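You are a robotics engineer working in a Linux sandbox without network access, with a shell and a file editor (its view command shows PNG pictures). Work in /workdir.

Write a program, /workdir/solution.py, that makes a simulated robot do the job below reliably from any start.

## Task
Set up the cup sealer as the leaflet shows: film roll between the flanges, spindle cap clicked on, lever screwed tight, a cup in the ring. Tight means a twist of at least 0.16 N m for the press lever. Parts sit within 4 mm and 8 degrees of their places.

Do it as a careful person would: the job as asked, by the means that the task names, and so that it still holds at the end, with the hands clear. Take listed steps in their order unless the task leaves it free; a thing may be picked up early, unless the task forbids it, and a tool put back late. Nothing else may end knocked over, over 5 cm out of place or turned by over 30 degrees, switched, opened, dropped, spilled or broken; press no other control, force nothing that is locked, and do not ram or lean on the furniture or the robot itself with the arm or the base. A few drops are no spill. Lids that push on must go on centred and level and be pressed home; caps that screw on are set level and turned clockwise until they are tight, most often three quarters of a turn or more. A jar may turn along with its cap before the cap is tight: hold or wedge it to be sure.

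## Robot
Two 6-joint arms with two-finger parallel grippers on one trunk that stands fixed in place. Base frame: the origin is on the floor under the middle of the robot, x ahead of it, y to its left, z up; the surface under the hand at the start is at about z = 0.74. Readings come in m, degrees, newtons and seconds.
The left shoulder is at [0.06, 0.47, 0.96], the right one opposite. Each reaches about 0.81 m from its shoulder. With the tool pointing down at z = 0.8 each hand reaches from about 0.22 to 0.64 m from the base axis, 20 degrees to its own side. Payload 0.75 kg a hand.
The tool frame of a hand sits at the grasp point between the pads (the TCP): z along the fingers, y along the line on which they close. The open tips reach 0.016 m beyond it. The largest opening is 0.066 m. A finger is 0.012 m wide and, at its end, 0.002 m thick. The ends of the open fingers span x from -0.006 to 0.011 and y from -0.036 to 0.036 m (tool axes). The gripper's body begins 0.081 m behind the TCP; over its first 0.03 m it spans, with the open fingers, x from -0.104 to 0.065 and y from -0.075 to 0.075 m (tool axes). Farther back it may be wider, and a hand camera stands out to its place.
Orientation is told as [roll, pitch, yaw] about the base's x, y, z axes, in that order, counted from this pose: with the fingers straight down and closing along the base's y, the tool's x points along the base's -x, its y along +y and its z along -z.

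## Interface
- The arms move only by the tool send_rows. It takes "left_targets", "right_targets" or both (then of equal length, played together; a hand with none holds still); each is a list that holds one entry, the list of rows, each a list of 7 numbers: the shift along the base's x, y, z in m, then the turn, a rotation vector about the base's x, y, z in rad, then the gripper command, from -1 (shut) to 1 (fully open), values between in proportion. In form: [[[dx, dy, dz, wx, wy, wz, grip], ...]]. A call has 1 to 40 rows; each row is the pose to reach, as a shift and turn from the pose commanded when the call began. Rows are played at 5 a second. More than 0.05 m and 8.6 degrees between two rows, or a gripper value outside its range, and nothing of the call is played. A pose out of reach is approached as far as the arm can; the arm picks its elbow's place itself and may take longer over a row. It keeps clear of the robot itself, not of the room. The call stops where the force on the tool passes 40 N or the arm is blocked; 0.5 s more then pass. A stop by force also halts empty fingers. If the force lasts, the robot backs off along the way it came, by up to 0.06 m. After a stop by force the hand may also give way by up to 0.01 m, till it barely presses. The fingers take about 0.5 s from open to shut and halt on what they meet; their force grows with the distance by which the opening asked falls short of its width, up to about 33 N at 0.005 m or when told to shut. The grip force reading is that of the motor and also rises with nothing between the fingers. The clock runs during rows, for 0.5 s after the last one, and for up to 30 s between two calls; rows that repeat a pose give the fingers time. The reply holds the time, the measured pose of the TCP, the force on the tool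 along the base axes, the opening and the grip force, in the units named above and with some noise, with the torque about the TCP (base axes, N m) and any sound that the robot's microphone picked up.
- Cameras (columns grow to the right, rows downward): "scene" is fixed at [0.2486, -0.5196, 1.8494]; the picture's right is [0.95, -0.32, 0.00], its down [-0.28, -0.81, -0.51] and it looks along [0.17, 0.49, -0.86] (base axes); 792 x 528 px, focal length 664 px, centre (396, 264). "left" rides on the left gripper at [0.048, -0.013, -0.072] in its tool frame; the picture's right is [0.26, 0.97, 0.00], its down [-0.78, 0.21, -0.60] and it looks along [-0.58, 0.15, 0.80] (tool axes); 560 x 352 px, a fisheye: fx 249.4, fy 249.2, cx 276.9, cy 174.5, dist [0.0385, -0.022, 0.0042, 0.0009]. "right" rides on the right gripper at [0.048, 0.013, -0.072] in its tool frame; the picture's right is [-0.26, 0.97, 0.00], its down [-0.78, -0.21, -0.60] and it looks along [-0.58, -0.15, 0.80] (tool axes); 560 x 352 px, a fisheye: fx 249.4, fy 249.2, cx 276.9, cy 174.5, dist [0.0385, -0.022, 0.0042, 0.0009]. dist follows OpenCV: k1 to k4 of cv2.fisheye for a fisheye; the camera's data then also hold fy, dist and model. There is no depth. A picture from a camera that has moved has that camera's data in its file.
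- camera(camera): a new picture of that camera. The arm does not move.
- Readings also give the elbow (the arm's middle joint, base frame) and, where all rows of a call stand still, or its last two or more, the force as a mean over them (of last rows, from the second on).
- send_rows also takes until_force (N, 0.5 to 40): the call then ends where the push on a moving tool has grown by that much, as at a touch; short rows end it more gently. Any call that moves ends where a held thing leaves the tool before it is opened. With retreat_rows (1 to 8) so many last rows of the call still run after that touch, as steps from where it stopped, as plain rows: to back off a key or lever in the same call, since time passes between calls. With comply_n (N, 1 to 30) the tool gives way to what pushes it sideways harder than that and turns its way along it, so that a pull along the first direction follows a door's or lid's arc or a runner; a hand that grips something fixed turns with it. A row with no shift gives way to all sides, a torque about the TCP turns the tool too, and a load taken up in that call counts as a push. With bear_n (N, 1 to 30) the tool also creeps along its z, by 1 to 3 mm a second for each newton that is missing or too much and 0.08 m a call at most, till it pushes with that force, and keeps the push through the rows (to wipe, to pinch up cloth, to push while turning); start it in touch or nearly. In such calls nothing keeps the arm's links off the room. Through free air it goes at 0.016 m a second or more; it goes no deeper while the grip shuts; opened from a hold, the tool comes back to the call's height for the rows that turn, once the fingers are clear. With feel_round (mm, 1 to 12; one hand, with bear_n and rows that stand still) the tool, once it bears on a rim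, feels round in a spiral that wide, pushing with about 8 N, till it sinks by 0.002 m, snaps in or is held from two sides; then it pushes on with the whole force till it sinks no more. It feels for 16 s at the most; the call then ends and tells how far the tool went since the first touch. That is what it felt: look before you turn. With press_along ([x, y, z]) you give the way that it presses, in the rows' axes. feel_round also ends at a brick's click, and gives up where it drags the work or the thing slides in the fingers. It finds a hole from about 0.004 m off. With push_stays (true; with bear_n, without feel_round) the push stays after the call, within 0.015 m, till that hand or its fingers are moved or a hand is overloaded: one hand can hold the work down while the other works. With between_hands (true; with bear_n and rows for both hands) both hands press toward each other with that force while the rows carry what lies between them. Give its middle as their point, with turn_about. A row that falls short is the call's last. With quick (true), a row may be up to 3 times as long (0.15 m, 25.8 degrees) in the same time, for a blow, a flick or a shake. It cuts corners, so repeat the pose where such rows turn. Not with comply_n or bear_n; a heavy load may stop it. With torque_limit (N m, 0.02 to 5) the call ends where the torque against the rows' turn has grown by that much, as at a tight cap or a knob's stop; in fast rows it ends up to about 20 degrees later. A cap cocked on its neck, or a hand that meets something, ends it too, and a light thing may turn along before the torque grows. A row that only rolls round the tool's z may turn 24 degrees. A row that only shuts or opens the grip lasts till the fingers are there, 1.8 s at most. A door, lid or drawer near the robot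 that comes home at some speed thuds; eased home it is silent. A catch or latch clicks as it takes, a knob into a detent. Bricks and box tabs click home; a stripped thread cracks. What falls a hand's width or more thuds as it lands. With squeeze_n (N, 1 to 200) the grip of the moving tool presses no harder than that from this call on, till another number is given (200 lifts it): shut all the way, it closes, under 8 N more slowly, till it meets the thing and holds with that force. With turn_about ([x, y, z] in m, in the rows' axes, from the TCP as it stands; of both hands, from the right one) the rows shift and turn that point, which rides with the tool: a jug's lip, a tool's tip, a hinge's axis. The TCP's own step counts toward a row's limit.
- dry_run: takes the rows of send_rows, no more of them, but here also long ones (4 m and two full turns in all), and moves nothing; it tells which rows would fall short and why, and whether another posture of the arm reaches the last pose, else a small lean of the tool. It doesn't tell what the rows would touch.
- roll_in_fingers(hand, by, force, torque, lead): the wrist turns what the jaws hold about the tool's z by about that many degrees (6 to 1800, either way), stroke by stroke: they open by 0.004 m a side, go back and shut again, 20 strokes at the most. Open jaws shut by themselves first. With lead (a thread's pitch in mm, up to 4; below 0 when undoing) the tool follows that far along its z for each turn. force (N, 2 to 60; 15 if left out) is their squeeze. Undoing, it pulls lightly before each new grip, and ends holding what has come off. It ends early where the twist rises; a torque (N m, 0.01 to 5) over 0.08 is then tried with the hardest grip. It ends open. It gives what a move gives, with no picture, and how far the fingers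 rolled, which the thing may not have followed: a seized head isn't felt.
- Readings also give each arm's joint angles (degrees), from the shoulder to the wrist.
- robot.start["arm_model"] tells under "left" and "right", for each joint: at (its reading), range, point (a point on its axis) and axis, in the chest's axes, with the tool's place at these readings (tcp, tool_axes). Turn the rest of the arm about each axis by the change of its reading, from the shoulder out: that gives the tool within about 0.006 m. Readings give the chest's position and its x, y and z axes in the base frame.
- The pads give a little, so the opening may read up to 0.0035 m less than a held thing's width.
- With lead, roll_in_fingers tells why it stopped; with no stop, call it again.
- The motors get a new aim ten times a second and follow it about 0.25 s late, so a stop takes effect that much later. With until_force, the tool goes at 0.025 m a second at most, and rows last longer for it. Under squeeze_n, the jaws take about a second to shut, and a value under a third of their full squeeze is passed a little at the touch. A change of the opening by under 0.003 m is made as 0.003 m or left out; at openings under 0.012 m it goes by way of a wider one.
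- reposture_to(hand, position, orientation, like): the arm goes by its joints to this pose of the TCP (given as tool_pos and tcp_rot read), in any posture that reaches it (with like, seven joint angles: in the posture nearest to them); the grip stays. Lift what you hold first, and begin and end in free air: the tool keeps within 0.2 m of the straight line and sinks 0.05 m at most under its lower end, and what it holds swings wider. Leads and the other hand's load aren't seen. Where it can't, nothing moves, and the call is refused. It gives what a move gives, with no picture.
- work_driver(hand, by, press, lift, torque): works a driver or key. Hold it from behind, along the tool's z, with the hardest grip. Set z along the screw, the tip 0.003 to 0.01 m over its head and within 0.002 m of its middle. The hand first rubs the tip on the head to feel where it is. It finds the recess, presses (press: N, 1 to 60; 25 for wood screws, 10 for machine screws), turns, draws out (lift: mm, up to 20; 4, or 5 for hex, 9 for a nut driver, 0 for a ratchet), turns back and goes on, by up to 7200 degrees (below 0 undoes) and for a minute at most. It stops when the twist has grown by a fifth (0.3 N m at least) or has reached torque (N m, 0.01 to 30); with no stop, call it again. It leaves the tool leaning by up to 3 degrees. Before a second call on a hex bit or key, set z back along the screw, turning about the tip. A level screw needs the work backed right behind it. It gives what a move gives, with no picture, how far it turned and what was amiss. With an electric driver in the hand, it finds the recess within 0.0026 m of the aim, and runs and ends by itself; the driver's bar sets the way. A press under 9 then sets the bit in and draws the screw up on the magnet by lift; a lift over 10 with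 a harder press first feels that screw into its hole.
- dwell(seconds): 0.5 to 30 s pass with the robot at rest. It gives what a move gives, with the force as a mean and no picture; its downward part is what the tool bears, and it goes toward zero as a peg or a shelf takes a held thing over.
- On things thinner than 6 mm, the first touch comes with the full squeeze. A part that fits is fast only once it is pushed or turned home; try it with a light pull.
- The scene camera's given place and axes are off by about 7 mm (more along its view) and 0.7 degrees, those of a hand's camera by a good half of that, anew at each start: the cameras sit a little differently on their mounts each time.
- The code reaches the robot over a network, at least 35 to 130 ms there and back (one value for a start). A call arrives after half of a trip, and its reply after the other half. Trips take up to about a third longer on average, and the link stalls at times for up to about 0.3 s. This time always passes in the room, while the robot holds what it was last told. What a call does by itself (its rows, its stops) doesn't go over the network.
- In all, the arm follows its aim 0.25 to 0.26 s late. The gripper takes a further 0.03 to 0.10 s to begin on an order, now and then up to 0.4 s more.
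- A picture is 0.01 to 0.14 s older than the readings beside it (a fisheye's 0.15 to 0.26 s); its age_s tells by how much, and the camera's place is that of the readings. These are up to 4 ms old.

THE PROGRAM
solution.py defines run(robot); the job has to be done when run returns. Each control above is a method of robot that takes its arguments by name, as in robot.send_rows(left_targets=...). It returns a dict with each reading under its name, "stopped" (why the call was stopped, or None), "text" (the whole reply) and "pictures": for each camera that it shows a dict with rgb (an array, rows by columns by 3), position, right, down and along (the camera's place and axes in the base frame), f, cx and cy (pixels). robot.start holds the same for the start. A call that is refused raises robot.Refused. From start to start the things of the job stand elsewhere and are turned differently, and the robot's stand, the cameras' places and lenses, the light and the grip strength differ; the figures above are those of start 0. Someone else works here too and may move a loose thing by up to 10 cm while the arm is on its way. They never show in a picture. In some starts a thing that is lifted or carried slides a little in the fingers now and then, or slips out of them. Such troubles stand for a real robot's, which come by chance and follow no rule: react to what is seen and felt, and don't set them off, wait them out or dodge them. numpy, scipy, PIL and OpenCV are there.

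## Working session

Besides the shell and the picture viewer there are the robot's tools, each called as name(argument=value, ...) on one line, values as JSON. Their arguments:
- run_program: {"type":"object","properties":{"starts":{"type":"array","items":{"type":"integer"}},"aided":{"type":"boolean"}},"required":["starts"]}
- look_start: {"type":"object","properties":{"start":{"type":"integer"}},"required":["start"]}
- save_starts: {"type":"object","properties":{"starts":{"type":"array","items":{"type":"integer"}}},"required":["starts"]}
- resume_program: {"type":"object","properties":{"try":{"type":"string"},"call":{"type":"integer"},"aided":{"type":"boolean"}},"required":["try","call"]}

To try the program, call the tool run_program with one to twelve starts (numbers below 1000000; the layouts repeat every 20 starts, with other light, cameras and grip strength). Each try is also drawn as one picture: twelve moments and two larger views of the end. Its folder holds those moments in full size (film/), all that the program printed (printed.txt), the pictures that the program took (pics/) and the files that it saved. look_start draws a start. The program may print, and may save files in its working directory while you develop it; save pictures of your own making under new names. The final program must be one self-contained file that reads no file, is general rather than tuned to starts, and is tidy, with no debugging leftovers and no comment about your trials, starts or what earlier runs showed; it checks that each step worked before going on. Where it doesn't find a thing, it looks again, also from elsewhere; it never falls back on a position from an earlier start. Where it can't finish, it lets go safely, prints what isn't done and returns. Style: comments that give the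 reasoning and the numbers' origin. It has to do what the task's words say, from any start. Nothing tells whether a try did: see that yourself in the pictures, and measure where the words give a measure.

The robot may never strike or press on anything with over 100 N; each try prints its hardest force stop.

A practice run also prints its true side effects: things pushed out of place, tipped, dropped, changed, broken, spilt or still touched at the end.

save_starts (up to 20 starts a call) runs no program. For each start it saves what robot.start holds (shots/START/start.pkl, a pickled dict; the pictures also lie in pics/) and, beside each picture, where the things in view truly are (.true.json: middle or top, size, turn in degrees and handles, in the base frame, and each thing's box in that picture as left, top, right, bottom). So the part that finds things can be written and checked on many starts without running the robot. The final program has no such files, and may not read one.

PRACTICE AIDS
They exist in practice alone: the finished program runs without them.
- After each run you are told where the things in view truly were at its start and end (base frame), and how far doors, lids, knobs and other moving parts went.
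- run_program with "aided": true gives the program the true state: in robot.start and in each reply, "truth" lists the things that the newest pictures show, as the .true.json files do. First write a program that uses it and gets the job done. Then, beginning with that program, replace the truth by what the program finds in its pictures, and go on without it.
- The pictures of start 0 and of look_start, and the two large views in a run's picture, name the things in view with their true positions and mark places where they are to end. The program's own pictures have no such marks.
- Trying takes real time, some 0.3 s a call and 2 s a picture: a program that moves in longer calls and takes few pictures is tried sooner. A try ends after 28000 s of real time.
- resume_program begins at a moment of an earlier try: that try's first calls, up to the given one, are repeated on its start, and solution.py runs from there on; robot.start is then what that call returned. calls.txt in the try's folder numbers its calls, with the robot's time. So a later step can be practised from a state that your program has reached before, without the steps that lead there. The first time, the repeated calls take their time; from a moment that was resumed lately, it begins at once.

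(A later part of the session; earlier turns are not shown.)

```bash
cd /workdir && cat src/e_models.py src/j_parts.py src/i_scene.py
```

```text
# ---------------------------------------------------------------- the things, measured in pictures (mm)

TABLE = 0.74

# The sealer's frame: origin on the table under the middle of its base, x to its back, y to its left.
SPINDLE_X, SPINDLE_Z, SPINDLE_TIP, SPINDLE_ROOT, SPINDLE_R = 129.8, 312.6, -107.4, 79.2, 11.7
HOLE_X, TRAY_TOP = -112.9, 135.0
BOSS_X, BOSS_TOP = 43.5, 265.1
LOW_FORK, TOP_FORK = (-40.0, 157.4), (-4.4, 265.0)  # x and z of the floor of the slot
RAIL_FRONT, RAIL_BACK = -159.6, -62.4


def sealer_shape():
    s = Shape(4.0).box((-174, 174), (-109.5, 109.5), (0, 12.5), "base")
    front, back, inner, outer, top, face, brow = -29.6, 162.8, 79.2, 84.3, 241.7, -14.3, 189.0
    s.box((face, back), (-outer, outer), (brow, top), edges=False)
    s.box((66, back), (-outer, outer), (12.5, top), edges=False)
    s.line((face, -inner, brow), (face, inner, brow), (face, inner, top), (face, -inner, top), (face, -inner, brow),
           tag="body").line((back, -outer, top), (back, outer, top), tag="body")
    for side in (-1, 1):
        ys = (side * inner, side * outer)
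        s.circle((-160, side * 97.4, 13.5), 3.8, tag="base").circle((160, side * 97.4, 13.5), 3.8, tag="base")
        s.box((front, back), ys, (12.5, top), edges=False)
        s.line(*[(x, ys[1], z) for x, z in ((front, 12.5), (back, 12.5), (back, top), (front, top), (front, 12.5))],
               tag="body")
        s.line(*[(x, ys[0], z) for x, z in ((66, 12.5), (front, 12.5), (front, top), (face, top))], tag="body")
        s.box((-104.2, front), ys, (119.9, TRAY_TOP), "guide")
        for (x, floor), foot in ((LOW_FORK, TRAY_TOP), (TOP_FORK, top)):
            s.box((x - 10.2, x + 10.2), ys, (foot, floor), "fork")
            for prong in (-1, 1):
                s.box((x + prong * 4.8, x + prong * 10.2), ys, (floor, floor + 15.2), "fork")
        s.box((RAIL_FRONT, RAIL_BACK), (side * 52.2, side * 55.2), (12.5, 17.8), "rail")
    s.box((RAIL_BACK, RAIL_BACK + 3), (-55.2, 55.2), (12.5, 17.8), "rail")
    s.box((101.2, 159.1), (inner, outer), (top, 341.3), "plate")
    s.tube((SPINDLE_TIP, SPINDLE_ROOT), SPINDLE_R, at=(SPINDLE_X, SPINDLE_Z), axis=1, tag="spindle")
    s.tube((top, BOSS_TOP), 13.5, at=(BOSS_X, 0), tag="boss").circle((BOSS_X, 0, BOSS_TOP), 5.3, tag="socket")
    s.box((-178.4, -24.6), (-78.8, 78.8), (128, TRAY_TOP), "tray", bore=(HOLE_X, 0, 51))
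    return s.circle((HOLE_X, 0, TRAY_TOP), 51, tag="hole").circle((HOLE_X, 0, 128), 51, tag="hole")


SEALER = sealer_shape()

# The parts. Round ones have their axis along z; upright ones have their origin in the middle of their foot.
FLANGE = Shape(2.0).tube((0, 4), 44.2, 13.2).tube((4, 20), 18.5, 13.2, rims=(1,)).circle((0, 0, 4), 18.5)
ROLL = Shape(2.5).tube((-65, 65), 28.8, 13)
CAP = Shape(1.5).tube((0, 26.4), 18.4).circle((0, 0, 26.4), 12.2, tag="mouth")
ROLLER = Shape(2.0).tube((-77, 77), 7.2).tube((-91, 91), 3.4)
WINDER = Shape(2.0).tube((-77, 77), 7.9).tube((-91, 91), 3.7).tube((-108.5, -90.5), 14.6)
RING = Shape(2.5).tube((8, 20), 56, 45, rims=(1,)).circle((0, 0, 8), 56).tube((0, 8), 49.5, 45, rims=(0,))
LEVER = (Shape(2.0).tube((0, 15), 4.6, rims=(0,)).tube((15, 126), 6.6, rims=(0,))
         .tube((126, 132), (10, 14.7), rims=(0,)).tube((132, 194), 14.7, rims=()).tube((194, 200), (14.7, 10), rims=(1,)))
BLOCK = Shape(2.5).box((-35, 35), (-35, 35), (0, 50), bore=(0, 0, 8)).circle((0, 0, 50), 8)


def cup_shape():
    s = Shape(2.5, clear=True).tube((0, 102), (28.3, 45), rims=(0,), solid=False).ring((0, 2), 28.3)
    for low in range(0, 102, 17):
        outer = 28.3 + (45 - 28.3) * (low + 17) / 102
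        s.ring((low, low + 17), outer, outer - 3.5)
    return s.ring((102, 104.5), 48, 44).circle((0, 0, 104), 48).circle((0, 0, 104.5), 44)


def pan_shape():
    s = Shape(2.5).box((-46, 46), (-49.5, 49.5), (0, 1.5), edges=False).box((-52.5, -50), (-24.5, 24.5), (0.5, 31.7), "tab")
    for side in (-1, 1):
        s.box((side * 46, side * 44), (-49.5, 49.5), (0, 15), edges=False)
        s.box((-46, 46), (side * 49.5, side * 47.5), (0, 15), edges=False)
        for x, y, z in ((46, 49.2, 15), (43.4, 46.5, 1.8), (46, 49.2, 0)):  # rim, floor and foot, short of the round corners
            s.line((side * x, 4 - y, z), (side * x, y - 4, z)).line((4 - x, side * y, z), (x - 4, side * y, z))
    return s


CUP, PAN = cup_shape(), pan_shape()


# The leaflet is an A3 sheet that leans back by 30 degrees; its frame's z runs up the sheet from the middle of its foot.
LEAFLET = Shape(8.0).box((0, 0.5), (-211, 211), (0, 298))
LEAFLET_LEAN = pose(rot_y(30 * DEG))

# The table and the robot's platform with the two arms' feet, in the base frame.
FURNITURE = (Shape().box((190, 1500), (-1500, 1500), (600, TABLE / MM), edges=False)
             .box((-250, 180), (-595, 595), (790, 838), edges=False))
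for _y in (-470, 470):
    FURNITURE.tube((838, 865), 105, at=(60, _y), rims=()).tube((865, 1010), 65, at=(60, _y), rims=())


TIP = 0.016  # the fingertips reach this far beyond the TCP
FINGER_BALLS = 28  # so many of the hand's balls, the first ones, are those of the fingers


def hand_balls(side, opening):
    """Balls (x, y, z, radius) that enclose the hand. All but those of the fingers include 4 mm to spare."""
    finger = np.array([(1, 1, 13, 2.5), (6, 1, 13, 2.5), (-2, 3.5, 5, 3.5), (8, 3.5, 5, 3.5), (-5, 6, -5, 4.7),
                       (9.5, 6, -5, 4.7), (-7.5, 9.5, -17, 7), (10.5, 9.5, -17, 7), (-10, 13.5, -33, 11),
                       (12, 13.5, -33, 11), (-12, 14.5, -50, 13), (18, 14.5, -50, 13), (-12, 14.5, -68, 13),
                       (14, 14.5, -68, 13)]) + (0, opening * 500, 0, 0)
    rail = [(x, y, -90, 18) for x in (-10, 6) for y in range(-63, 64, 21)]
    motor = [(0, -12, -117, 30), (0, 12, -117, 30), (0, 0, -150, 36), (0, 0, -200, 46)]
    cameras = [(-82, -6, -112, 29), (-82, 6, -112, 29), (-48, 0, -120, 29),
               (52, 13 * SENSE[side], -80, 18), (40, 13 * SENSE[side], -97, 18)]
    return np.r_[finger, finger * (1, -1, 1, 1), rail, motor, cameras] * MM


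def hand_shape(opening):
    """The hand as boxes: what it hides from the other hand's camera, and what the other arm has to keep clear of."""
    s, pad = Shape(), opening * 500
    for xs, ys, zs in (((-7, 12), (0, 6), (0, 16)), ((-14, 16), (0, 15), (-20, 0)), ((-25, 30), (2, 25), (-81, -20))):
        for side in (-1, 1):
            s.box(xs, side * (pad + np.array(ys)), zs, edges=False)
    return (s.box((-24, 20), (-77, 77), (-104, -76), edges=False).box((-107, 0), (-31, 31), (-140, -85), edges=False)
            .box((0, 66), (-28, 28), (-112, -66), edges=False).ring((-245, -100), 42))


LIMB = Shape().ring((-30, 300), 40)  # a forearm or an upper arm


def finger_shape(opening):
    """The three straight edges by which each open finger stands out in its own hand's picture."""
    s = Shape(2.0)
    for side in (-1, 1):
        s.line(*[(x, side * (y + opening * 500), z) for x, y, z in
                 ((16.9, 20.0, -27.1), (8.5, 0.3, 16.0), (-1.3, -0.2, 14.7), (-22.5, 5.6, -45.1))])
    return s


# Two convex bodies that enclose a finger (x, distance from the pad, z): its point and its root.
FINGER_BODIES = (
    ((8.5, 0, 16), (-1.5, -0.3, 15), (8.5, 1.5, 16), (-1.5, 1.5, 15), (22, 3, -36), (19, 24, -35), (-25, 6, -52),
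     (-25, 24, -52)),
    tuple((x, y, z) for x, z in ((19, -33), (28, -38), (30.5, -45), (28, -52), (25, -80), (-25, -80), (-25, -52))
          for y in (4.5, 24.5)))


def finger_mask(view, mount, opening):
    mask = np.zeros(view.usable.shape, np.uint8)
    share = np.linspace(0, 1, 7)[:, None, None, None]
    for side in (-1, 1):
        for body in FINGER_BODIES:
            corners = (np.array(body) + (0, opening * 500, 0)) * (1, side, 1) * MM
            points = apply(inv(mount), (corners[:, None] * share + corners[None] * (1 - share)).reshape(-1, 3))
            pixels = view.project(points[points[:, 2] > 0])
            cv2.fillConvexPoly(mask, cv2.convexHull(np.rint(pixels).astype(np.int32)), 1)
    return cv2.dilate(mask, np.ones((7, 7), np.uint8)) > 0


# ---------------------------------------------------------------- the parts and how they are found

# Colours as ranges of log green, log red/green and log blue/green, each less that of the table's wood in the
# same camera, which takes out the exposure and the colour cast.
COLOURS = {
    "orange": ((-1.6, 0.35, -1.8), (0.3, 1.0, -0.15)),
    "red": ((-1.8, 0.45, -0.1), (0.0, 1.6, 0.45)),
    "blue": ((-1.3, -0.9, 0.42), (0.3, -0.25, 1.2)),
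    "teal": ((-0.5, -0.8, 0.0), (0.8, -0.22, 0.35)),
    "film": ((-0.1, -0.8, 0.05), (1.5, -0.06, 0.35)),
    "grey": ((-0.65, -0.2, 0.09), (1.5, -0.06, 0.36)),
    "black": ((-4.0, -0.28, 0.08), (-0.45, -0.01, 0.5)),
    "brown": ((-0.9, 0.06, -0.45), (0.3, 0.3, -0.06)),
    "wood": ((-1.5, -0.05, -0.45), (0.5, 0.3, 0.08)),
}
BITS = {name: 1 << k for k, name in enumerate(COLOURS)}


def tones(view):
    r, g, b = cv2.split(np.log(cv2.GaussianBlur(view.rgb.astype(np.float32), (0, 0), 0.7) + 6))
    return cv2.merge([g, r - g, b - g])


def wood_tone(views):
    """The table's tone in the views of one camera."""
    points = grid(np.arange(0.27, 0.8, 0.02), np.arange(-0.55, 0.6, 0.02), [TABLE + MM])
    samples = []
    for view in views:
        pixels, seen = view.sees(points, margin=0)
        samples.append(view.lookup(tones(view), pixels[seen]))
    return np.median(np.concatenate(samples), axis=0)


def colour_bits(view):
    """For each pixel, a bit for each of the colours."""
    if view.colours is None:
        relative = tones(view) - view.wood.astype(np.float32)
        view.colours = sum((cv2.inRange(relative, *COLOURS[name]) > 0) * np.uint16(bit) for name, bit in BITS.items())
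    return view.colours


def round_about(radius, z, count=12):
    a = np.arange(count) * 2 * math.pi / count
    return np.c_[radius * np.cos(a), radius * np.sin(a), np.full(count, z)]


def on_axis(low, high, count=10):
    return np.c_[np.zeros((count, 2)), np.linspace(low, high, count)]


def lying(height, rise=0.0):
    """A round part on its side with its z along the table's x, rising by an angle."""
    return pose(rot_y((90 - rise) * DEG), (0, 0, height * MM))


def standing(height=0.0, upside_down=False):
    return pose(rot_x(math.pi * upside_down), (0, 0, height * MM))


class Part:
    """A thing to be found: its shape, where it has which colour, and the ways in which it can lie on the table."""

    def __init__(self, name, shape, paint, lies, rest=None, is_round=True, glints=False):
        self.name, self.shape, self.lies, self.is_round, self.glints = name, shape, lies, is_round, glints
        self.paint = {colour: np.array(points, float) * MM for colour, points in paint.items()}
        self.rest = rest  # length, width and height of the wooden rest on which it comes
        self.centre = np.mean(shape.bounds, axis=0)
        self.buttons, self.spread = (), 0.0  # where a fingertip may push it home, and the hand's opening for that
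        self.seat = self.entry = self.grips = self.weight = self.fastening = None
        self.ends_alike = self.fastened = False
        self.pose = self.origin = self.in_hand = None  # where it is, where it was picked up, and its pose in the tool's frame

    def goes(self, seat, weight, *grips):
        self.seat, self.entry, self.weight, self.grips = seat, self.entry or seat, weight, grips
        return self

    def its_rest(self):
        """The rest under the part as (shape, pose), or None if the part lies too low to be on one."""
        if self.rest is None or self.pose[2, 3] - TABLE < self.lies[0][2, 3] - 5 * MM:
            return None
        length, width, height = self.rest
        return (Shape().box((-length / 2, length / 2), (-width / 2, width / 2), (0, height), edges=False),
                on_table(*self.middle[:2], math.atan2(self.pose[1, 2], self.pose[0, 2])))

    @property
    def middle(self):
        return apply(self.pose, self.centre)

    def colour_share(self, views, T):
        """How much of the part's first colour shows where it would be at this pose."""
        colour, points = next(iter(self.paint.items()))
        hits = np.concatenate([view.lookup(colour_bits(view), pixels[seen]) & BITS[colour] > 0
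                               for view in views for pixels, seen in [view.sees(apply(T, points), (self.name,))]])
        return (hits.sum() + 0.5) / (len(hits) + 1)

    def fit(self, views, T, shift_doubt, turn_doubt, height_doubt=1.5 * MM, tilt_doubt=1 * DEG):
        """Fit the part about a pose in which it rests on something."""
        middle = shift(apply(T, self.centre))
        spread = np.diag([tilt_doubt, tilt_doubt, turn_doubt, shift_doubt, shift_doubt, height_doubt])
        if self.is_round:
            spread[:3] -= np.outer(T[:3, 2], T[:3, 2]) @ spread[:3]
        by_hue = self.glints and middle[2, 3] < TABLE + 0.12  # hue tells steel from the wooden table, not from the sealer
        fit = track([v.hues() for v in views] if by_hue else views, self.shape, middle, spread, inv(middle) @ T, (self.name,))
        fit.colour = self.colour_share(views, fit.pose)
        # True places reach a share of 0.5 to 0.8, and a colour of 0.7 or more unless they are seen edge-on.
        fit.believable = fit.support > 30 and fit.share > 0.42 and (fit.colour > 0.5 or fit.share > 0.6)
        return fit


class Finder:
    """Searches views for parts. Their colours, laid on level planes and averaged over the views, propose places;
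    a fit of the edges decides."""

    STEP, RISE = 0.004, 0.008

    def __init__(self, views, low=(0.2, -0.72), high=(0.9, 0.72)):
        self.views, self.layers = views, {}
        self.xs, self.ys = (np.arange(a, b, self.STEP) for a, b in zip(low, high))
        self.open = [self._open(view) for view in views]

    @staticmethod
    def _open(view):
        """Where a view shows the table, or what stands on it, rather than the sealer or the leaflet."""
        pixels = grid(np.arange(1, view.height, 4), np.arange(1, view.width, 4))[:, ::-1]
        rays = view.rays(pixels) @ view.pose[:3, :3].T
        points = view.pose[:3, 3] + rays * ((TABLE + MM - view.pose[2, 3]) / np.minimum(rays[:, 2:], -0.05))
        loose = [name for name in view.blockers if name not in ("sealer", "leaflet", "furniture")]
        seen = view.sees(points, loose, 0)[1] & (rays[:, 2] < -0.05)
        seen = cv2.erode(seen.reshape(-1, len(range(1, view.width, 4))).astype(np.uint8), np.ones((3, 3), np.uint8))
        return cv2.resize(seen, (view.width, view.height), interpolation=cv2.INTER_NEAREST) > 0

    def layer(self, level, colour):
        """For each point of a level plane, the share of the views that show this colour there."""
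        if level not in self.layers:
            points = grid(self.xs, self.ys, [TABLE + level * self.RISE]).reshape(len(self.xs), -1, 3)
            votes, total = np.zeros((len(BITS), *points.shape[:2]), np.float32), 0.3
            for view, is_open in zip(self.views, self.open):
                local = apply(inv(view.pose), points).astype(np.float32)
                pixels = view.project(local)
                weight = cv2.remap(is_open.view(np.uint8), pixels, None, cv2.INTER_NEAREST) * (local[..., 2] > 0)
                weight = weight * (0.35 / np.linalg.norm(local, axis=2))  # near views count more
                bits, total = cv2.remap(colour_bits(view), pixels, None, cv2.INTER_NEAREST), total + weight
                for vote, bit in zip(votes, BITS.values()):
                    vote += weight * (bits & bit > 0)
            self.layers[level] = dict(zip(BITS, (255 * votes / total).astype(np.uint8)))
        return np.pad(self.layers[level][colour] / np.float32(255), 60)

    def proposals(self, part, count):
        """The poses at which the part's colours are there and end where the part ends, the best first."""
        found, size, layer = [], (len(self.xs), len(self.ys)), functools.cache(self.layer)
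        for lie in part.lies:
            terms, plane = [], grid(*[np.arange(-0.22, 0.22, 0.005)] * 2, [0])
            gap = np.min([part.shape.distance(apply(inv(lie), plane + (0, 0, z))) for z in np.arange(0, 0.21, 0.008)], axis=0)
            rim = plane[(gap > 0.007) & (gap < 0.012)]
            for (colour, points), weight in zip(part.paint.items(), (1,) if len(part.paint) == 1 else (0.7, 0.3)):
                points = apply(lie, points)
                halo = rim[cKDTree(points[:, :2]).query(rim[:, :2])[0] < 0.05] + (0, 0, points[:, 2].mean())
                halo = halo[::len(halo) // 24 + 1]
                terms += [(colour, points, weight / len(points)), (colour, halo, -0.5 * weight / len(halo)),
                          ("wood", halo, 0.3 * weight / len(halo))]
            spins = [0.0] if part.is_round and abs(lie[2, 2]) > 0.99 else np.arange(0, 360, 6) * DEG
            scores = np.zeros((len(spins), *size), np.float32)
            for score, spin in zip(scores, spins):
                for colour, points, weight in terms:
                    for x, y, z in points @ rot_z(spin).T:
                        i, j = 60 + int(round(x / self.STEP)), 60 + int(round(y / self.STEP))
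                        score += weight * layer(round(z / self.RISE), colour)[i:i + size[0], j:j + size[1]]
            for _ in range(count):
                k, i, j = np.unravel_index(scores.argmax(), scores.shape)
                found.append((float(scores[k, i, j]), on_table(self.xs[i], self.ys[j], spins[k]) @ lie))
                similar = np.abs(wrap(np.array(spins) - spins[k])) < 35 * DEG
                scores[similar, max(i - 5, 0):i + 6, max(j - 5, 0):j + 6] = -1
        return sorted(found, key=lambda item: -item[0])[:count]

    def best_views(self, part, T, count=4):
        sizes = [Outline(view, part.shape, T, (part.name,)).weights.sum() for view in self.views]
        return [self.views[k] for k in np.argsort(sizes)[::-1][:count]]

    def find(self, part, others=(), count=8):
        """The best fit of the part that doesn't lie inside one of the other parts, or None."""
        fits = []
        for score, T in self.proposals(part, count):
            if score > max([0.3] + [0.8 * fit.score for fit in fits]):
                fit = part.fit(self.best_views(part, T), T, 4 * MM, 4 * DEG, 2 * MM, 1.5 * DEG)
                fit.score, fit.rating = score, fit.share + 0.3 * fit.colour + 0.3 * score
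                points = apply(fit.pose, np.concatenate(list(part.paint.values())))
                apart_from_others = all(np.mean(o.shape.distance(apply(inv(o.pose), points)) < 3 * MM) < 0.3 for o in others)
                if fit.believable and fit.colour > 0.5 and apart_from_others:
                    fits.append(fit)
        return max(fits, key=lambda f: f.rating, default=None)
# ---------------------------------------------------------------- finding the sealer

def on_table(x, y, yaw):
    return pose(rot_z(yaw), (x, y, TABLE))


def scan_scene(view, shape, rest, middle, spans, step, blur):
    """The place on the table (x, y, yaw) within these spans at which the scene picture bears out a large shape best."""
    places = grid(np.arange(-spans[0], spans[0], step), np.arange(-spans[1], spans[1], step), [0])
    moves, found = shifts(places), []
    for yaw in np.arange(-spans[2], spans[2], 2.5 * DEG):
        scores = Outline(view, shape, on_table(*middle, yaw) @ rest).scores(moves, blur)
        found.append((scores.max(), *(places[scores.argmax(), :2] + middle), yaw))
    return np.array(max(found)[1:])


def find_sealer(view):
    """The sealer's place from the scene picture, and the share of its edges that was found. Corrects view.pose.

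    It has to stand where both arms reach it, facing the robot."""
    place = scan_scene(view, SEALER, np.eye(4), (0.47, 0.05), (0.12, 0.18, 25 * DEG), 0.006, 2)
    doubt = np.array([0.01, 0.01, 0.05] + [0.4 * DEG] * 3 + [0.005, 0.005, 0.01])
    fit = Fit([view], SEALER, lambda z: view.given @ inv(view.given @ twist((z * doubt)[3:]))
              @ on_table(*(place + (z * doubt)[:3])), np.zeros(9), (5, 3, 2, 2))
    view.pose = view.given @ twist((fit.x * doubt)[3:])
    return place + (fit.x * doubt)[:3], fit.share


def find_leaflet(view):
    return on_table(*scan_scene(view, LEAFLET, LEAFLET_LEAN, (0.7, -0.28), (0.15, 0.24, 30 * DEG), 0.008, 3)) @ LEAFLET_LEAN


def refit_leaflet(views, T):
    """The scene picture leaves the leaflet up to 2 cm off; the hands' pictures do better."""
    middle = shift(T[:3, 3])
    spread = np.diag([0.1 * DEG, 0.5 * DEG, 1.5 * DEG, 12 * MM, 12 * MM, 1.5 * MM])
    fit = track(views, LEAFLET, middle, spread, inv(middle) @ T, ("leaflet",))
    return fit.pose if fit.support > 60 and fit.share > 0.4 else T
```

```bash
cd /workdir && cat src/c_view.py src/b_shape.py; cat lg.sh off.py t.py
```

```text
# ---------------------------------------------------------------- pictures and edge fitting

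class View:
    """One picture with its lens and its pose in the base frame."""

    def __init__(self, picture):
        self.rgb = np.asarray(picture["rgb"])[:, :, :3]
        self.height, self.width = self.rgb.shape[:2]
        self.focal = np.array([picture["f"], picture.get("fy", picture["f"])], np.float32)
        self.centre = np.array([picture["cx"], picture["cy"]], np.float32)
        self.dist = np.array(picture["dist"], np.float32) if picture.get("model") == "fisheye" else None
        self.given = frame(picture["along"], np.array(picture["down"], float), picture["position"])
        self.pose = self.given
        self.doubt = np.zeros((6, 6))  # the pose errs by twist(doubt @ z), z being a unit normal
        self.blockers = {}  # name: (shape, pose) of the things that may be in the way
        self.usable = np.zeros((self.height, self.width), bool)
        self.usable[3:-3, 3:-3] = True
        if self.dist is not None:
            rows, columns = np.indices(self.usable.shape)
            # The fisheye's image circle ends about 280 px from its centre.
            self.usable &= np.hypot(columns - self.centre[0], rows - self.centre[1]) < 272
        self.wood = self.read = None  # the table's tone in this camera, and the arm's readings
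        self.source, self.by_hue = self, False  # copies of a view share what is worked out from its pixels
        self.maps, self.colours = {}, None

    def project(self, points):
        if self.dist is None:
            return self.centre + self.focal * points[..., :2] / np.maximum(points[..., 2:], 1e-3)
        r = np.maximum(np.hypot(points[..., 0], points[..., 1]), 1e-9)
        return self.centre + self.focal * points[..., :2] * (self._bend(np.arctan2(r, points[..., 2])) / r)[..., None]

    def _bend(self, angle):
        k, a = self.dist, angle * angle
        return angle * (1 + a * (k[0] + a * (k[1] + a * (k[2] + a * k[3]))))

    def rays(self, pixels):
        d = (np.asarray(pixels, float) - self.centre) / self.focal
        r = np.maximum(np.linalg.norm(d, axis=-1, keepdims=True), 1e-9)
        if self.dist is None:
            angle = np.arctan(r)
        else:
            angle = r.copy()
            for _ in range(5):
                angle += r - self._bend(angle)
        return np.concatenate([d / r * np.sin(angle), np.cos(angle)], axis=-1)

    def lookup(self, image, pixels):
        """Nearest pixel values; outside the picture those of its border."""
        u = np.clip(np.rint(pixels[..., 0]), 0, self.width - 1).astype(int)
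        v = np.clip(np.rint(pixels[..., 1]), 0, self.height - 1).astype(int)
        return image[v, u]

    def hues(self):
        """The same view with the edges of hue alone: the glint on a steel rod outshines its outline but has no hue."""
        view = copy.copy(self)
        view.by_hue = True
        return view

    def edge_maps(self, blur):
        """For each of 8 edge directions, how near every second pixel is to such an edge (up to 127)."""
        if (self.by_hue, blur) not in self.maps:
            gx, gy, light = gradients(self.source, self.by_hue)
            xx, xy, yy = (cv2.transform(a * b, np.ones((1, a.shape[2]))) for a, b in ((gx, gx), (gx, gy), (gy, gy)))
            maps = {1: [], 2: [], 3: [], 4: []}
            for a in np.arange(8) * math.pi / 8:
                c, s = math.cos(a), math.sin(a)
                across = np.maximum(c * c * xx + 2 * c * s * xy + s * s * yy, 0)
                along = np.maximum(xx + yy - across, 0)
                strength = cv2.GaussianBlur(edge_strength(np.sqrt(across) - 1.5 * np.sqrt(along), light) * self.usable, (0, 0), 0.8)
                # Less what is usual round about, or print and clutter would bear out any shape.
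                for size, planes in maps.items():
                    spread = cv2.dilate(strength, cv2.getStructuringElement(cv2.MORPH_ELLIPSE, (2 * size + 1,) * 2))[::2, ::2]
                    near = cv2.GaussianBlur(spread, (0, 0), 0.3 * size) - 0.8 * cv2.blur(spread, (21, 21))
                    planes.append((127 * near * self.usable[::2, ::2]).astype(np.int8))
            self.maps.update({(self.by_hue, size): np.array(planes) for size, planes in maps.items()})
        return self.maps[self.by_hue, blur]

    def sees(self, points, ignore=(), margin=1.5 * MM):
        """The pixels of points, and which of these are in sight."""
        local = apply(inv(self.pose), points)
        pixels = self.project(local)
        seen = (local[:, 2] > 0.01) & self.lookup(self.usable, pixels)
        for name, (shape, T) in self.blockers.items():
            if name not in ignore and seen.any():
                back = inv(T)
                seen[seen] = ~shape.hides(apply(back, self.pose[:3, 3]), apply(back, points[seen]), margin)
        return pixels, seen


@functools.lru_cache(maxsize=5)
def gradients(view, by_hue):
    """x and y gradients of brightness and two colour differences, or of hue alone, and the local brightness."""
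    if by_hue:
        r, g, b = cv2.split(110 * np.log(cv2.GaussianBlur(view.rgb.astype(np.float32), (0, 0), 0.8) + 20))
        planes, light = cv2.merge([r - g, b - g]), np.full(r.shape, 60, np.float32)
    else:
        r, g, b = cv2.split(view.rgb.astype(np.float32))
        light = cv2.GaussianBlur(0.3 * r + 0.5 * g + 0.2 * b, (0, 0), 0.6)
        planes = np.dstack([light, cv2.GaussianBlur(cv2.merge([r - g, 0.5 * (r + g) - b]), (0, 0), 0.9)])
        light = cv2.GaussianBlur(light, (0, 0), 1.5)
    return cv2.Scharr(planes, cv2.CV_32F, 1, 0) / 32, cv2.Scharr(planes, cv2.CV_32F, 0, 1) / 32, light


def edge_strength(gradient, light):
    """Gradients as 0 to 1: relative to the brightness, above the grain, and saturating so that glints don't rule."""
    g = np.maximum(gradient - 0.7, 0) / (light + 25)
    return g / (g + 0.025)


class Outline:
    """The edge points of a shape that a view should show."""

    def __init__(self, view, shape, T, ignore=()):
        self.view, self.shape, self.pose = view, shape, T
        M = inv(view.pose) @ T
        eye = inv(M)[:3, 3]
        points, tangents, lengths, owners = shape.edges(eye)
        pixels, seen = view.sees(apply(T, points), ignore)
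        k = np.flatnonzero(seen)
        k = k[~shape.hides(eye, points[k])]
        step = view.project(apply(M, points[k] + tangents[k] * MM)) - pixels[k]
        scale = np.maximum(np.linalg.norm(step, axis=1), 1e-6)
        self.index, self.points, self.pixels, self.owners = k, points[k], pixels[k], owners[k]
        self.normals = np.c_[-step[:, 1], step[:, 0]] / scale[:, None]
        # Each point counts for the length of edge that it stands for, up to 4 px.
        self.weights = np.minimum(scale * lengths[k] / MM / 4, 1.0)

    def search(self, reach):
        """Find the candidate edges up to reach px to either side of each point."""
        gx, gy, light = gradients(self.view.source, self.view.by_hue)
        offsets = np.arange(-reach - 1, reach + 2, dtype=np.float32)
        n = self.normals[:, None, :]
        t = np.stack([n[..., 1], -n[..., 0]], axis=-1)
        line = self.pixels[:, None, :] + offsets[None, :, None] * n

        def sample(image, at):
            return cv2.remap(image, at.astype(np.float32), None, cv2.INTER_LINEAR, borderMode=cv2.BORDER_REPLICATE)

        x, y = (sum(sample(g, line + d * t) for d in (-1.5, 0, 1.5)) / 3 for g in (gx, gy))
        across = np.linalg.norm(x * n[..., :1] + y * n[..., 1:], axis=2)
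        along = np.linalg.norm(x * t[..., :1] + y * t[..., 1:], axis=2)
        before, here, after = across[:, :-2], across[:, 1:-1], across[:, 2:]
        peak = (here >= before) & (here > after) & self.view.lookup(self.view.usable, line[:, 1:-1])
        self.offsets = offsets[1:-1] + np.where(peak, 0.5 * (after - before) / np.maximum(2 * here - before - after, 1e-6), 0)
        self.strengths = peak * edge_strength(here - 1.2 * along[:, 1:-1], sample(light, line)[:, 1:-1])
        # Two model edges under 2.5 px apart melt into one in the picture, which then lies on neither.
        i, j = cKDTree(self.pixels).query_pairs(4.0, output_type="ndarray").T
        gap = np.abs(((self.pixels[i] - self.pixels[j]) * self.normals[i]).sum(1))
        melt = (gap > 0.7) & (gap < 2.5) & (np.abs((self.normals[i] * self.normals[j]).sum(1)) > 0.95)
        self.trust = np.ones(len(self.pixels))
        self.trust[np.r_[i[melt], j[melt]]] = 0.25

    def moved(self, T):
        """How far each point moves across its edge when the shape goes to this pose."""
        return ((self.view.project(apply(inv(self.view.pose) @ T, self.points)) - self.pixels) * self.normals).sum(1)

    def scores(self, moves, blur, count=160):
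        """How well the picture's edges bear out the shape after each of the moves, which must leave its aspect much the same."""
        if self.weights.sum() < 3:
            return np.zeros(len(moves))
        view, total = self.view, np.cumsum(self.weights)
        k = np.searchsorted(total, (np.arange(count) + 0.5) * total[-1] / count)
        bins = np.rint(np.arctan2(self.normals[k, 1], self.normals[k, 0]) * 8 / math.pi).astype(int) % 8
        points, maps, out = apply(self.pose, self.points[k]).astype(np.float32), view.edge_maps(blur), []
        for chunk in np.array_split((inv(view.pose) @ moves).astype(np.float32), len(moves) // 400 + 1):
            pixels = view.project(points @ chunk[:, :3, :3].transpose(0, 2, 1) + chunk[:, None, :3, 3])
            u = np.clip(np.rint(pixels[..., 0] / 2), 0, maps.shape[2] - 1).astype(int)
            v = np.clip(np.rint(pixels[..., 1] / 2), 0, maps.shape[1] - 1).astype(int)
            out.append(maps[bins, v, u].mean(1) / 127)
        return np.concatenate(out)

    def match(self, moved, sigma):
        """Each point's distance to the edge that probably is its own, and how sure that is."""
        gaps = self.offsets - moved[:, None]
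        odds = self.strengths * np.exp(-0.5 * (gaps / sigma) ** 2)
        total = odds.sum(1)
        return (odds * gaps).sum(1) / (total + 1e-9), total / (total + 0.15)


class Fit:
    """Fits the pose place(x) of a shape to the edges in some views. x is scaled so that its prior is a unit normal.

    Each view's own pose may give way within its doubt."""

    def __init__(self, views, shape, place, x, reaches=(4, 3, 2, 2), ignore=()):
        size = len(x)
        x = np.r_[x, np.zeros(6 * len(views))]
        self.shape = shape

        def seen(k, x):
            view = views[k]
            return view.pose @ twist(view.doubt @ x[size + 6 * k:][:6]) @ inv(view.pose) @ place(x[:size])

        for reach in reaches:
            found = []
            for k, view in enumerate(views):
                T = seen(k, x)
                outline = Outline(view, shape, T, ignore)
                if len(outline.points) >= 4:
                    outline.search(reach + 1)
                    chain = np.zeros((6, len(x)))
                    for i in [*range(size), *range(size + 6 * k, size + 6 * k + 6)]:
                        chain[:, i] = _small_twist(inv(T) @ seen(k, x + 1e-3 * np.eye(len(x))[i])) / 1e-3
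                    slopes = np.array([outline.moved(T @ twist(1e-5 * e)) for e in np.eye(6)]).T / 1e-5
                    found.append((k, outline, slopes @ chain))
            for sigma in np.maximum(np.array([0.6, 0.5, 0.4]) * reach, 0.8):
                information, pull = np.eye(len(x)), -x
                for k, outline, J in found:
                    gap, sure = outline.match(outline.moved(seen(k, x)), sigma)
                    # Neighbouring points err alike, so one counts as 1.5 px although it's measured to 0.3 px.
                    w = outline.weights * outline.trust * sure / (1.5 ** 2 + 0.3 * sigma ** 2)
                    information = information + J.T @ (J * w[:, None])
                    pull = pull + J.T @ (w * gap)
                x += np.linalg.solve(information, pull)
        self.x, self.pose, self.surprise = x[:size], place(x[:size]), float(x @ x)
        self.covariance = np.linalg.inv(information)[:size, :size]
        self.seen = [seen(k, x) for k in range(len(views))]  # the pose as each view has it
        self.found = [(o, o.match(o.moved(seen(k, x)), 1.0)[1]) for k, o, _ in found]
        self.size = sum(o.weights.sum() for o, _ in self.found)
        self.support = sum((o.weights * sure).sum() for o, sure in self.found)
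        self.share = self.support / max(self.size, 1e-9)

    def share_of(self, *tags):
        """The share of these edges that was found, and how much of them was in sight."""
        size = support = 0.0
        for o, sure in self.found:
            w = o.weights * np.isin(o.owners, [i for i, tag in enumerate(o.shape.tags) if tag in tags])
            size, support = size + w.sum(), support + (w * sure).sum()
        return support / max(size, 1e-9), size


def _small_twist(T):
    return np.array([T[2, 1], T[0, 2], T[1, 0], *T[:3, 3]])


def grid(*axes):
    return np.stack(np.meshgrid(*axes, indexing="ij"), axis=-1).reshape(-1, len(axes))


def twists(vectors):
    moves = np.tile(np.eye(4), (len(vectors), 1, 1))
    moves[:, :3, :3] = Rotation.from_rotvec(vectors[:, :3]).as_matrix()
    moves[:, :3, 3] = vectors[:, 3:]
    return moves


def shifts(vectors):
    return twists(np.c_[np.zeros((len(vectors), 3)), vectors])


def track(views, shape, before, spread, after=np.eye(4), ignore=()):
    """Fit a shape that is expected at before @ twist(spread @ z) @ after, z being a unit normal.

    Where the doubt spans more than a few pixels, likely poses are first drawn by lot and scored."""

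    def place(z):
        return before @ twist(spread @ z) @ after

    size = spread.shape[1]
    starts = np.zeros((1, size))
    outlines = [Outline(view, shape, before @ after, ignore) for view in views]
    weights = np.concatenate([o.weights for o in outlines])
    slopes = np.array([np.concatenate([o.moved(place(0.01 * e)) for o in outlines]) for e in np.eye(size)]) / 0.01
    squares, ways = np.linalg.eigh((slopes * weights) @ slopes.T / (weights.sum() + 1e-9))
    pixels = np.sqrt(np.maximum(squares, 1e-9))
    if pixels.max() > 2.5:
        lots = np.random.default_rng(0)
        Z = lots.normal(size=(3000, size)) * 1.4
        for blur in (4, 2, 1):
            moves = before @ twists(Z @ spread.T) @ inv(before)
            scores = sum(o.weights.sum() * o.scores(moves, blur, 160 // len(views)) for o in outlines) / weights.sum()
            best = Z[np.argsort(0.002 * (Z * Z).sum(1) - scores)[:40]]
            Z = np.repeat(best, 30, axis=0) + (lots.normal(size=(1200, size)) * np.minimum(0.5, 0.5 * blur / pixels)) @ ways.T
        for z in best:
            if len(starts) < 4 and np.linalg.norm((starts[1:] - z) @ ways * pixels, axis=1).min(initial=9) > 2:
                starts = np.r_[starts, [z]]
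    return max((Fit(views, shape, place, z, ignore=ignore) for z in starts), key=lambda f: f.share - 0.003 * f.surprise)
# ---------------------------------------------------------------- edge models

class Shape:
    """A rigid thing as its edges and as the solids that hide them. Built in mm, kept in m."""

    def __init__(self, spacing=3.0, clear=False):
        self.spacing, self.clear = spacing, clear  # a clear thing hides nothing
        self.tags = []
        self.points, self.tangents = np.zeros((0, 3)), np.zeros((0, 3))
        self.lengths, self.owners = np.zeros(0), np.zeros(0, int)
        self.cones, self.solids = [], []

    def _tag(self, tag):
        if tag not in self.tags:
            self.tags.append(tag)
        return self.tags.index(tag)

    def _count(self, length):
        return max(2, int(round(length / self.spacing)))

    def _add(self, points, tangents, length, tag):
        n = len(points)
        self.points = np.r_[self.points, points * MM]
        self.tangents = np.r_[self.tangents, tangents]
        self.lengths = np.r_[self.lengths, np.full(n, length * MM / n)]
        self.owners = np.r_[self.owners, np.full(n, self._tag(tag))]

    def line(self, *corners, tag=""):
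        for a, b in zip(np.array(corners[:-1], float), np.array(corners[1:], float)):
            n = self._count(norm(b - a))
            along = (np.arange(n)[:, None] + 0.5) / n
            self._add(a + (b - a) * along, np.tile(unit(b - a), (n, 1)), norm(b - a), tag)
        return self

    def circle(self, centre, radius, axis=2, tag=""):
        n = max(8, self._count(2 * math.pi * radius))
        a = np.arange(n)[:, None] * 2 * math.pi / n
        u, v = np.eye(3)[(axis + 1) % 3], np.eye(3)[(axis + 2) % 3]
        self._add(np.array(centre) + radius * (np.cos(a) * u + np.sin(a) * v),
                  np.cos(a) * v - np.sin(a) * u, 2 * math.pi * radius, tag)
        return self

    def box(self, xs, ys, zs, tag="", edges=True, bore=None):
        """A box; bore = (x, y, radius) is a hole through it along z."""
        if edges:
            for z in zs:
                self.line(*[(xs[i], ys[j], z) for i, j in ((0, 0), (0, 1), (1, 1), (1, 0), (0, 0))], tag=tag)
            for x in xs:
                for y in ys:
                    self.line((x, y, zs[0]), (x, y, zs[1]), tag=tag)
        ends = np.sort(np.array([xs, ys, zs], float), axis=1) * MM
        self.solids.append((ends[:, 0], ends[:, 1], 2, None, None if bore is None else np.array(bore) * MM))
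        return self

    def tube(self, ends, radius, bore=0.0, at=(0, 0), axis=2, tag="", rims=(0, 1), solid=True):
        """A cylinder, or with two radii a cone, along an axis; at gives the other two coordinates."""
        radii = np.broadcast_to(np.array(radius, float), 2)
        centres = np.array([np.insert(np.array(at, float), axis, e) for e in ends])
        for i in rims:
            self.circle(centres[i], radii[i], axis, tag)
            if bore:
                self.circle(centres[i], bore, axis, tag)
        self.cones.append((centres * MM, radii * MM, self._count(abs(ends[1] - ends[0])), self._tag(tag)))
        return self.ring(ends, radii.min(), bore, at, axis) if solid else self

    def ring(self, ends, radius, bore=0.0, at=(0, 0), axis=2):
        """A round solid without edges."""
        low, high = (np.insert(np.add(at, side * radius), axis, end) * MM for side, end in zip((-1.0, 1.0), sorted(ends)))
        self.solids.append((low, high, axis, np.r_[at, radius] * MM, np.r_[at, bore] * MM if bore else None))
        return self

    def edges(self, eye):
        """Edge points, tangents, lengths and tags, with the outlines of round parts as seen from eye."""
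        parts = [(self.points, self.tangents, self.lengths, self.owners)]
        for centres, radii, n, tag in self.cones:
            length = norm(centres[1] - centres[0])
            axis = (centres[1] - centres[0]) / length
            height = (eye - centres[0]) @ axis
            out = eye - centres[0] - height * axis
            cos = (radii[0] + (radii[1] - radii[0]) * height / length) / max(norm(out), 1e-9)
            if abs(cos) < 0.97:
                out = unit(out)
                along = (np.arange(n)[:, None] + 0.5) / n
                for side in (-1, 1):
                    radial = cos * out + side * math.sqrt(1 - cos * cos) * np.cross(axis, out)
                    a, b = centres + radii[:, None] * radial
                    parts.append((a + (b - a) * along, np.tile(unit(b - a), (n, 1)),
                                  np.full(n, length / n), np.full(n, tag)))
        return [np.concatenate(c) for c in zip(*parts)]

    def hides(self, eye, points, margin=-0.4 * MM):
        """Which points have a solid between them and the eye. The solids grow by margin."""
        d = points - eye
        d[np.abs(d) < 1e-9] = 1e-9
        hidden = np.zeros(len(points), bool)
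        if self.clear or not self.solids:
            return hidden
        near = np.flatnonzero(np.less(*_through_box(eye, d, *self.bounds, margin)))
        for low, high, axis, outer, bore in self.solids if len(near) else []:
            enter, leave = _through_box(eye, d[near], low, high, margin)
            crossed = (enter < leave) & ~hidden[near]
            if not crossed.any():
                continue
            k, enter, leave = near[crossed], enter[crossed], leave[crossed]
            plane = [i for i in range(3) if i != axis]
            if outer is not None:
                a, b = _through_circle(eye[plane] - outer[:2], d[k][:, plane], outer[2] + margin)
                enter, leave = np.maximum(enter, a), np.minimum(leave, b)
            hit = enter < leave
            if bore is not None:
                a, b = _through_circle(eye[plane] - bore[:2], d[k][:, plane], bore[2] - margin)
                hit &= (enter < a) | (leave > b)
            hidden[k] = hit
        return hidden

    def distance(self, points):
        """The distance of points from the solids; below zero inside them."""
        nearest = np.full(len(points), 9.0)
        for low, high, axis, outer, bore in self.solids:
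            out = np.maximum(low - points, points - high)
            plane = [i for i in range(3) if i != axis]
            if outer is not None:
                out[:, plane[0]] = np.linalg.norm(points[:, plane] - outer[:2], axis=1) - outer[2]
                out[:, plane[1]] = -9.0
            if bore is not None:
                out[:, plane[0]] = np.maximum(out[:, plane[0]],
                                              bore[2] - np.linalg.norm(points[:, plane] - bore[:2], axis=1))
            nearest = np.minimum(nearest, np.linalg.norm(np.maximum(out, 0), axis=1) + np.minimum(out.max(1), 0))
        return nearest

    def bounds(self):
        return np.min([s[0] for s in self.solids], axis=0), np.max([s[1] for s in self.solids], axis=0)

    def balls(self):
        """Balls (x, y, z, radius) that stand for the shape while it is carried."""
        balls = [np.c_[self.points, np.zeros(len(self.points))][::max(1, len(self.points) // 40)]]
        for centres, radii, _, _ in self.cones:
            count = int(norm(centres[1] - centres[0]) / max(radii.min(), 15 * MM))
            if count > 1:
                balls.append(np.linspace(*np.c_[centres, radii], count + 2)[1:-1])
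        return np.concatenate(balls)


def _through_box(origin, d, low, high, margin):
    """Where the segments from origin to origin + d enter and leave a box."""
    a, b = ((low - margin - origin) / d).T, ((high + margin - origin) / d).T
    first, last = np.minimum(a, b), np.maximum(a, b)
    return (np.maximum(np.maximum(first[0], first[1]), np.maximum(first[2], 0)),
            np.minimum(np.minimum(last[0], last[1]), np.minimum(last[2], 1)))


def _through_circle(origin, d, radius):
    """Where rays enter and leave a circle about zero; an empty span for those that miss it."""
    a, b = (d * d).sum(1), d @ origin
    disc = b * b - a * (origin @ origin - radius * radius)
    root = np.sqrt(np.maximum(disc, 0))
    return np.where(disc > 0, (-b - root) / a, 9.0), np.where(disc > 0, (-b + root) / a, -9.0)


#!/bin/bash
# lg.sh 027_start5 [pattern]: key lines of a log
grep -E "${2:-=====|PRINT|MEASURE|choose|slide |enter|poke|stroke|thread|TEXT heard|SNAP end}" /workdir/runs/$1/log.txt | cut -c1-${3:-150}
# offline restore of a snapshot: b=off('017*/cap')
import os; os.environ['OMP_NUM_THREADS']=os.environ['OPENBLAS_NUM_THREADS']='1'
exec(open('/workdir/dev.py').read())
os.makedirs('/workdir/tmp/o',exist_ok=True); os.chdir('/workdir/tmp/o'); exec(open('/workdir/src/dbg.py').read()); os.chdir('/workdir')
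class Fake: start=None; Refused=Exception
def off(path): return restore(Fake,path)
print=_print
exec(open('off.py').read())
DBG.on=False
def held_state(b,name):
    p=b.P[name]; r,h,g,ip=choose_grip(b.hands,p,p.entry)
    for x in b.hands: x.read=PARK[x.side].copy(); x.announce()
    q=h.posture(shift(EZ*LIFT)@p.pose@ip); h.read=q-b.calibration.errors(h.side,q); h.held=p; h.width=h.opening=g.width; h.grip=0; p.in_hand=inv(ip); h.announce()
    seat=p.entry; ratings=rate_placing(h,p,seat,spun(p,inv(p.in_hand)[None]),h.width)[...,0]; v,k=best_index(ratings)
    gd=Guide(h,seat,spun(p,np.eye(4)[None])[k,0],v)
    return h,h.posture(shift(b.calibration.sealer()[:3,:3]@seat.aside)@gd.tool(seat.mouth+RUN_UP)),v
if 1:
  for run,name in (('027_start1','pan'),('027_start9','pan'),('027_start12','pan'),('027_start5','winder'),('027_start1','winder')):
    b=off(run+'/'+name); DBG.on=False; h,goal,v=held_state(b,name)
    print(run,name,v,h.q/DEG,goal/DEG,b.room.gaps(h.side,np.array([h.q,goal]),h.balls())*1000)
    ok=[]
    for k in range(5):
        t=time.time()
        try: c=b.room.route(h.side,h.q,goal,h.balls()); ok.append((len(c),round(time.time()-t,1)))
        except NoPath: ok.append((0,round(time.time()-t,1)))
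    print(ok)
  FR=np.array([.16,.9,.42,.15,.28,.2])*DEG*STIFFNESS
  def noise(q):
    J=jacobian('left',q,forward('left',q)[:3,3]); return np.linalg.norm((grid(*[(-1,1)]*6)*FR)@np.linalg.inv(J)[:,3:],axis=1).max()
  for q in ([78,52,44,-29,113,-8],[78,52,34,-29,113,-8],[78,52,26,-29,113,-8],[55,30,50,-55,73,67],[32,5,99,101,23,74],[60,27,100,0,53,59],[60,27,70,0,53,59],[1,8,148,2,18,23]): print(q,round(noise(np.array(q)*DEG)))
```

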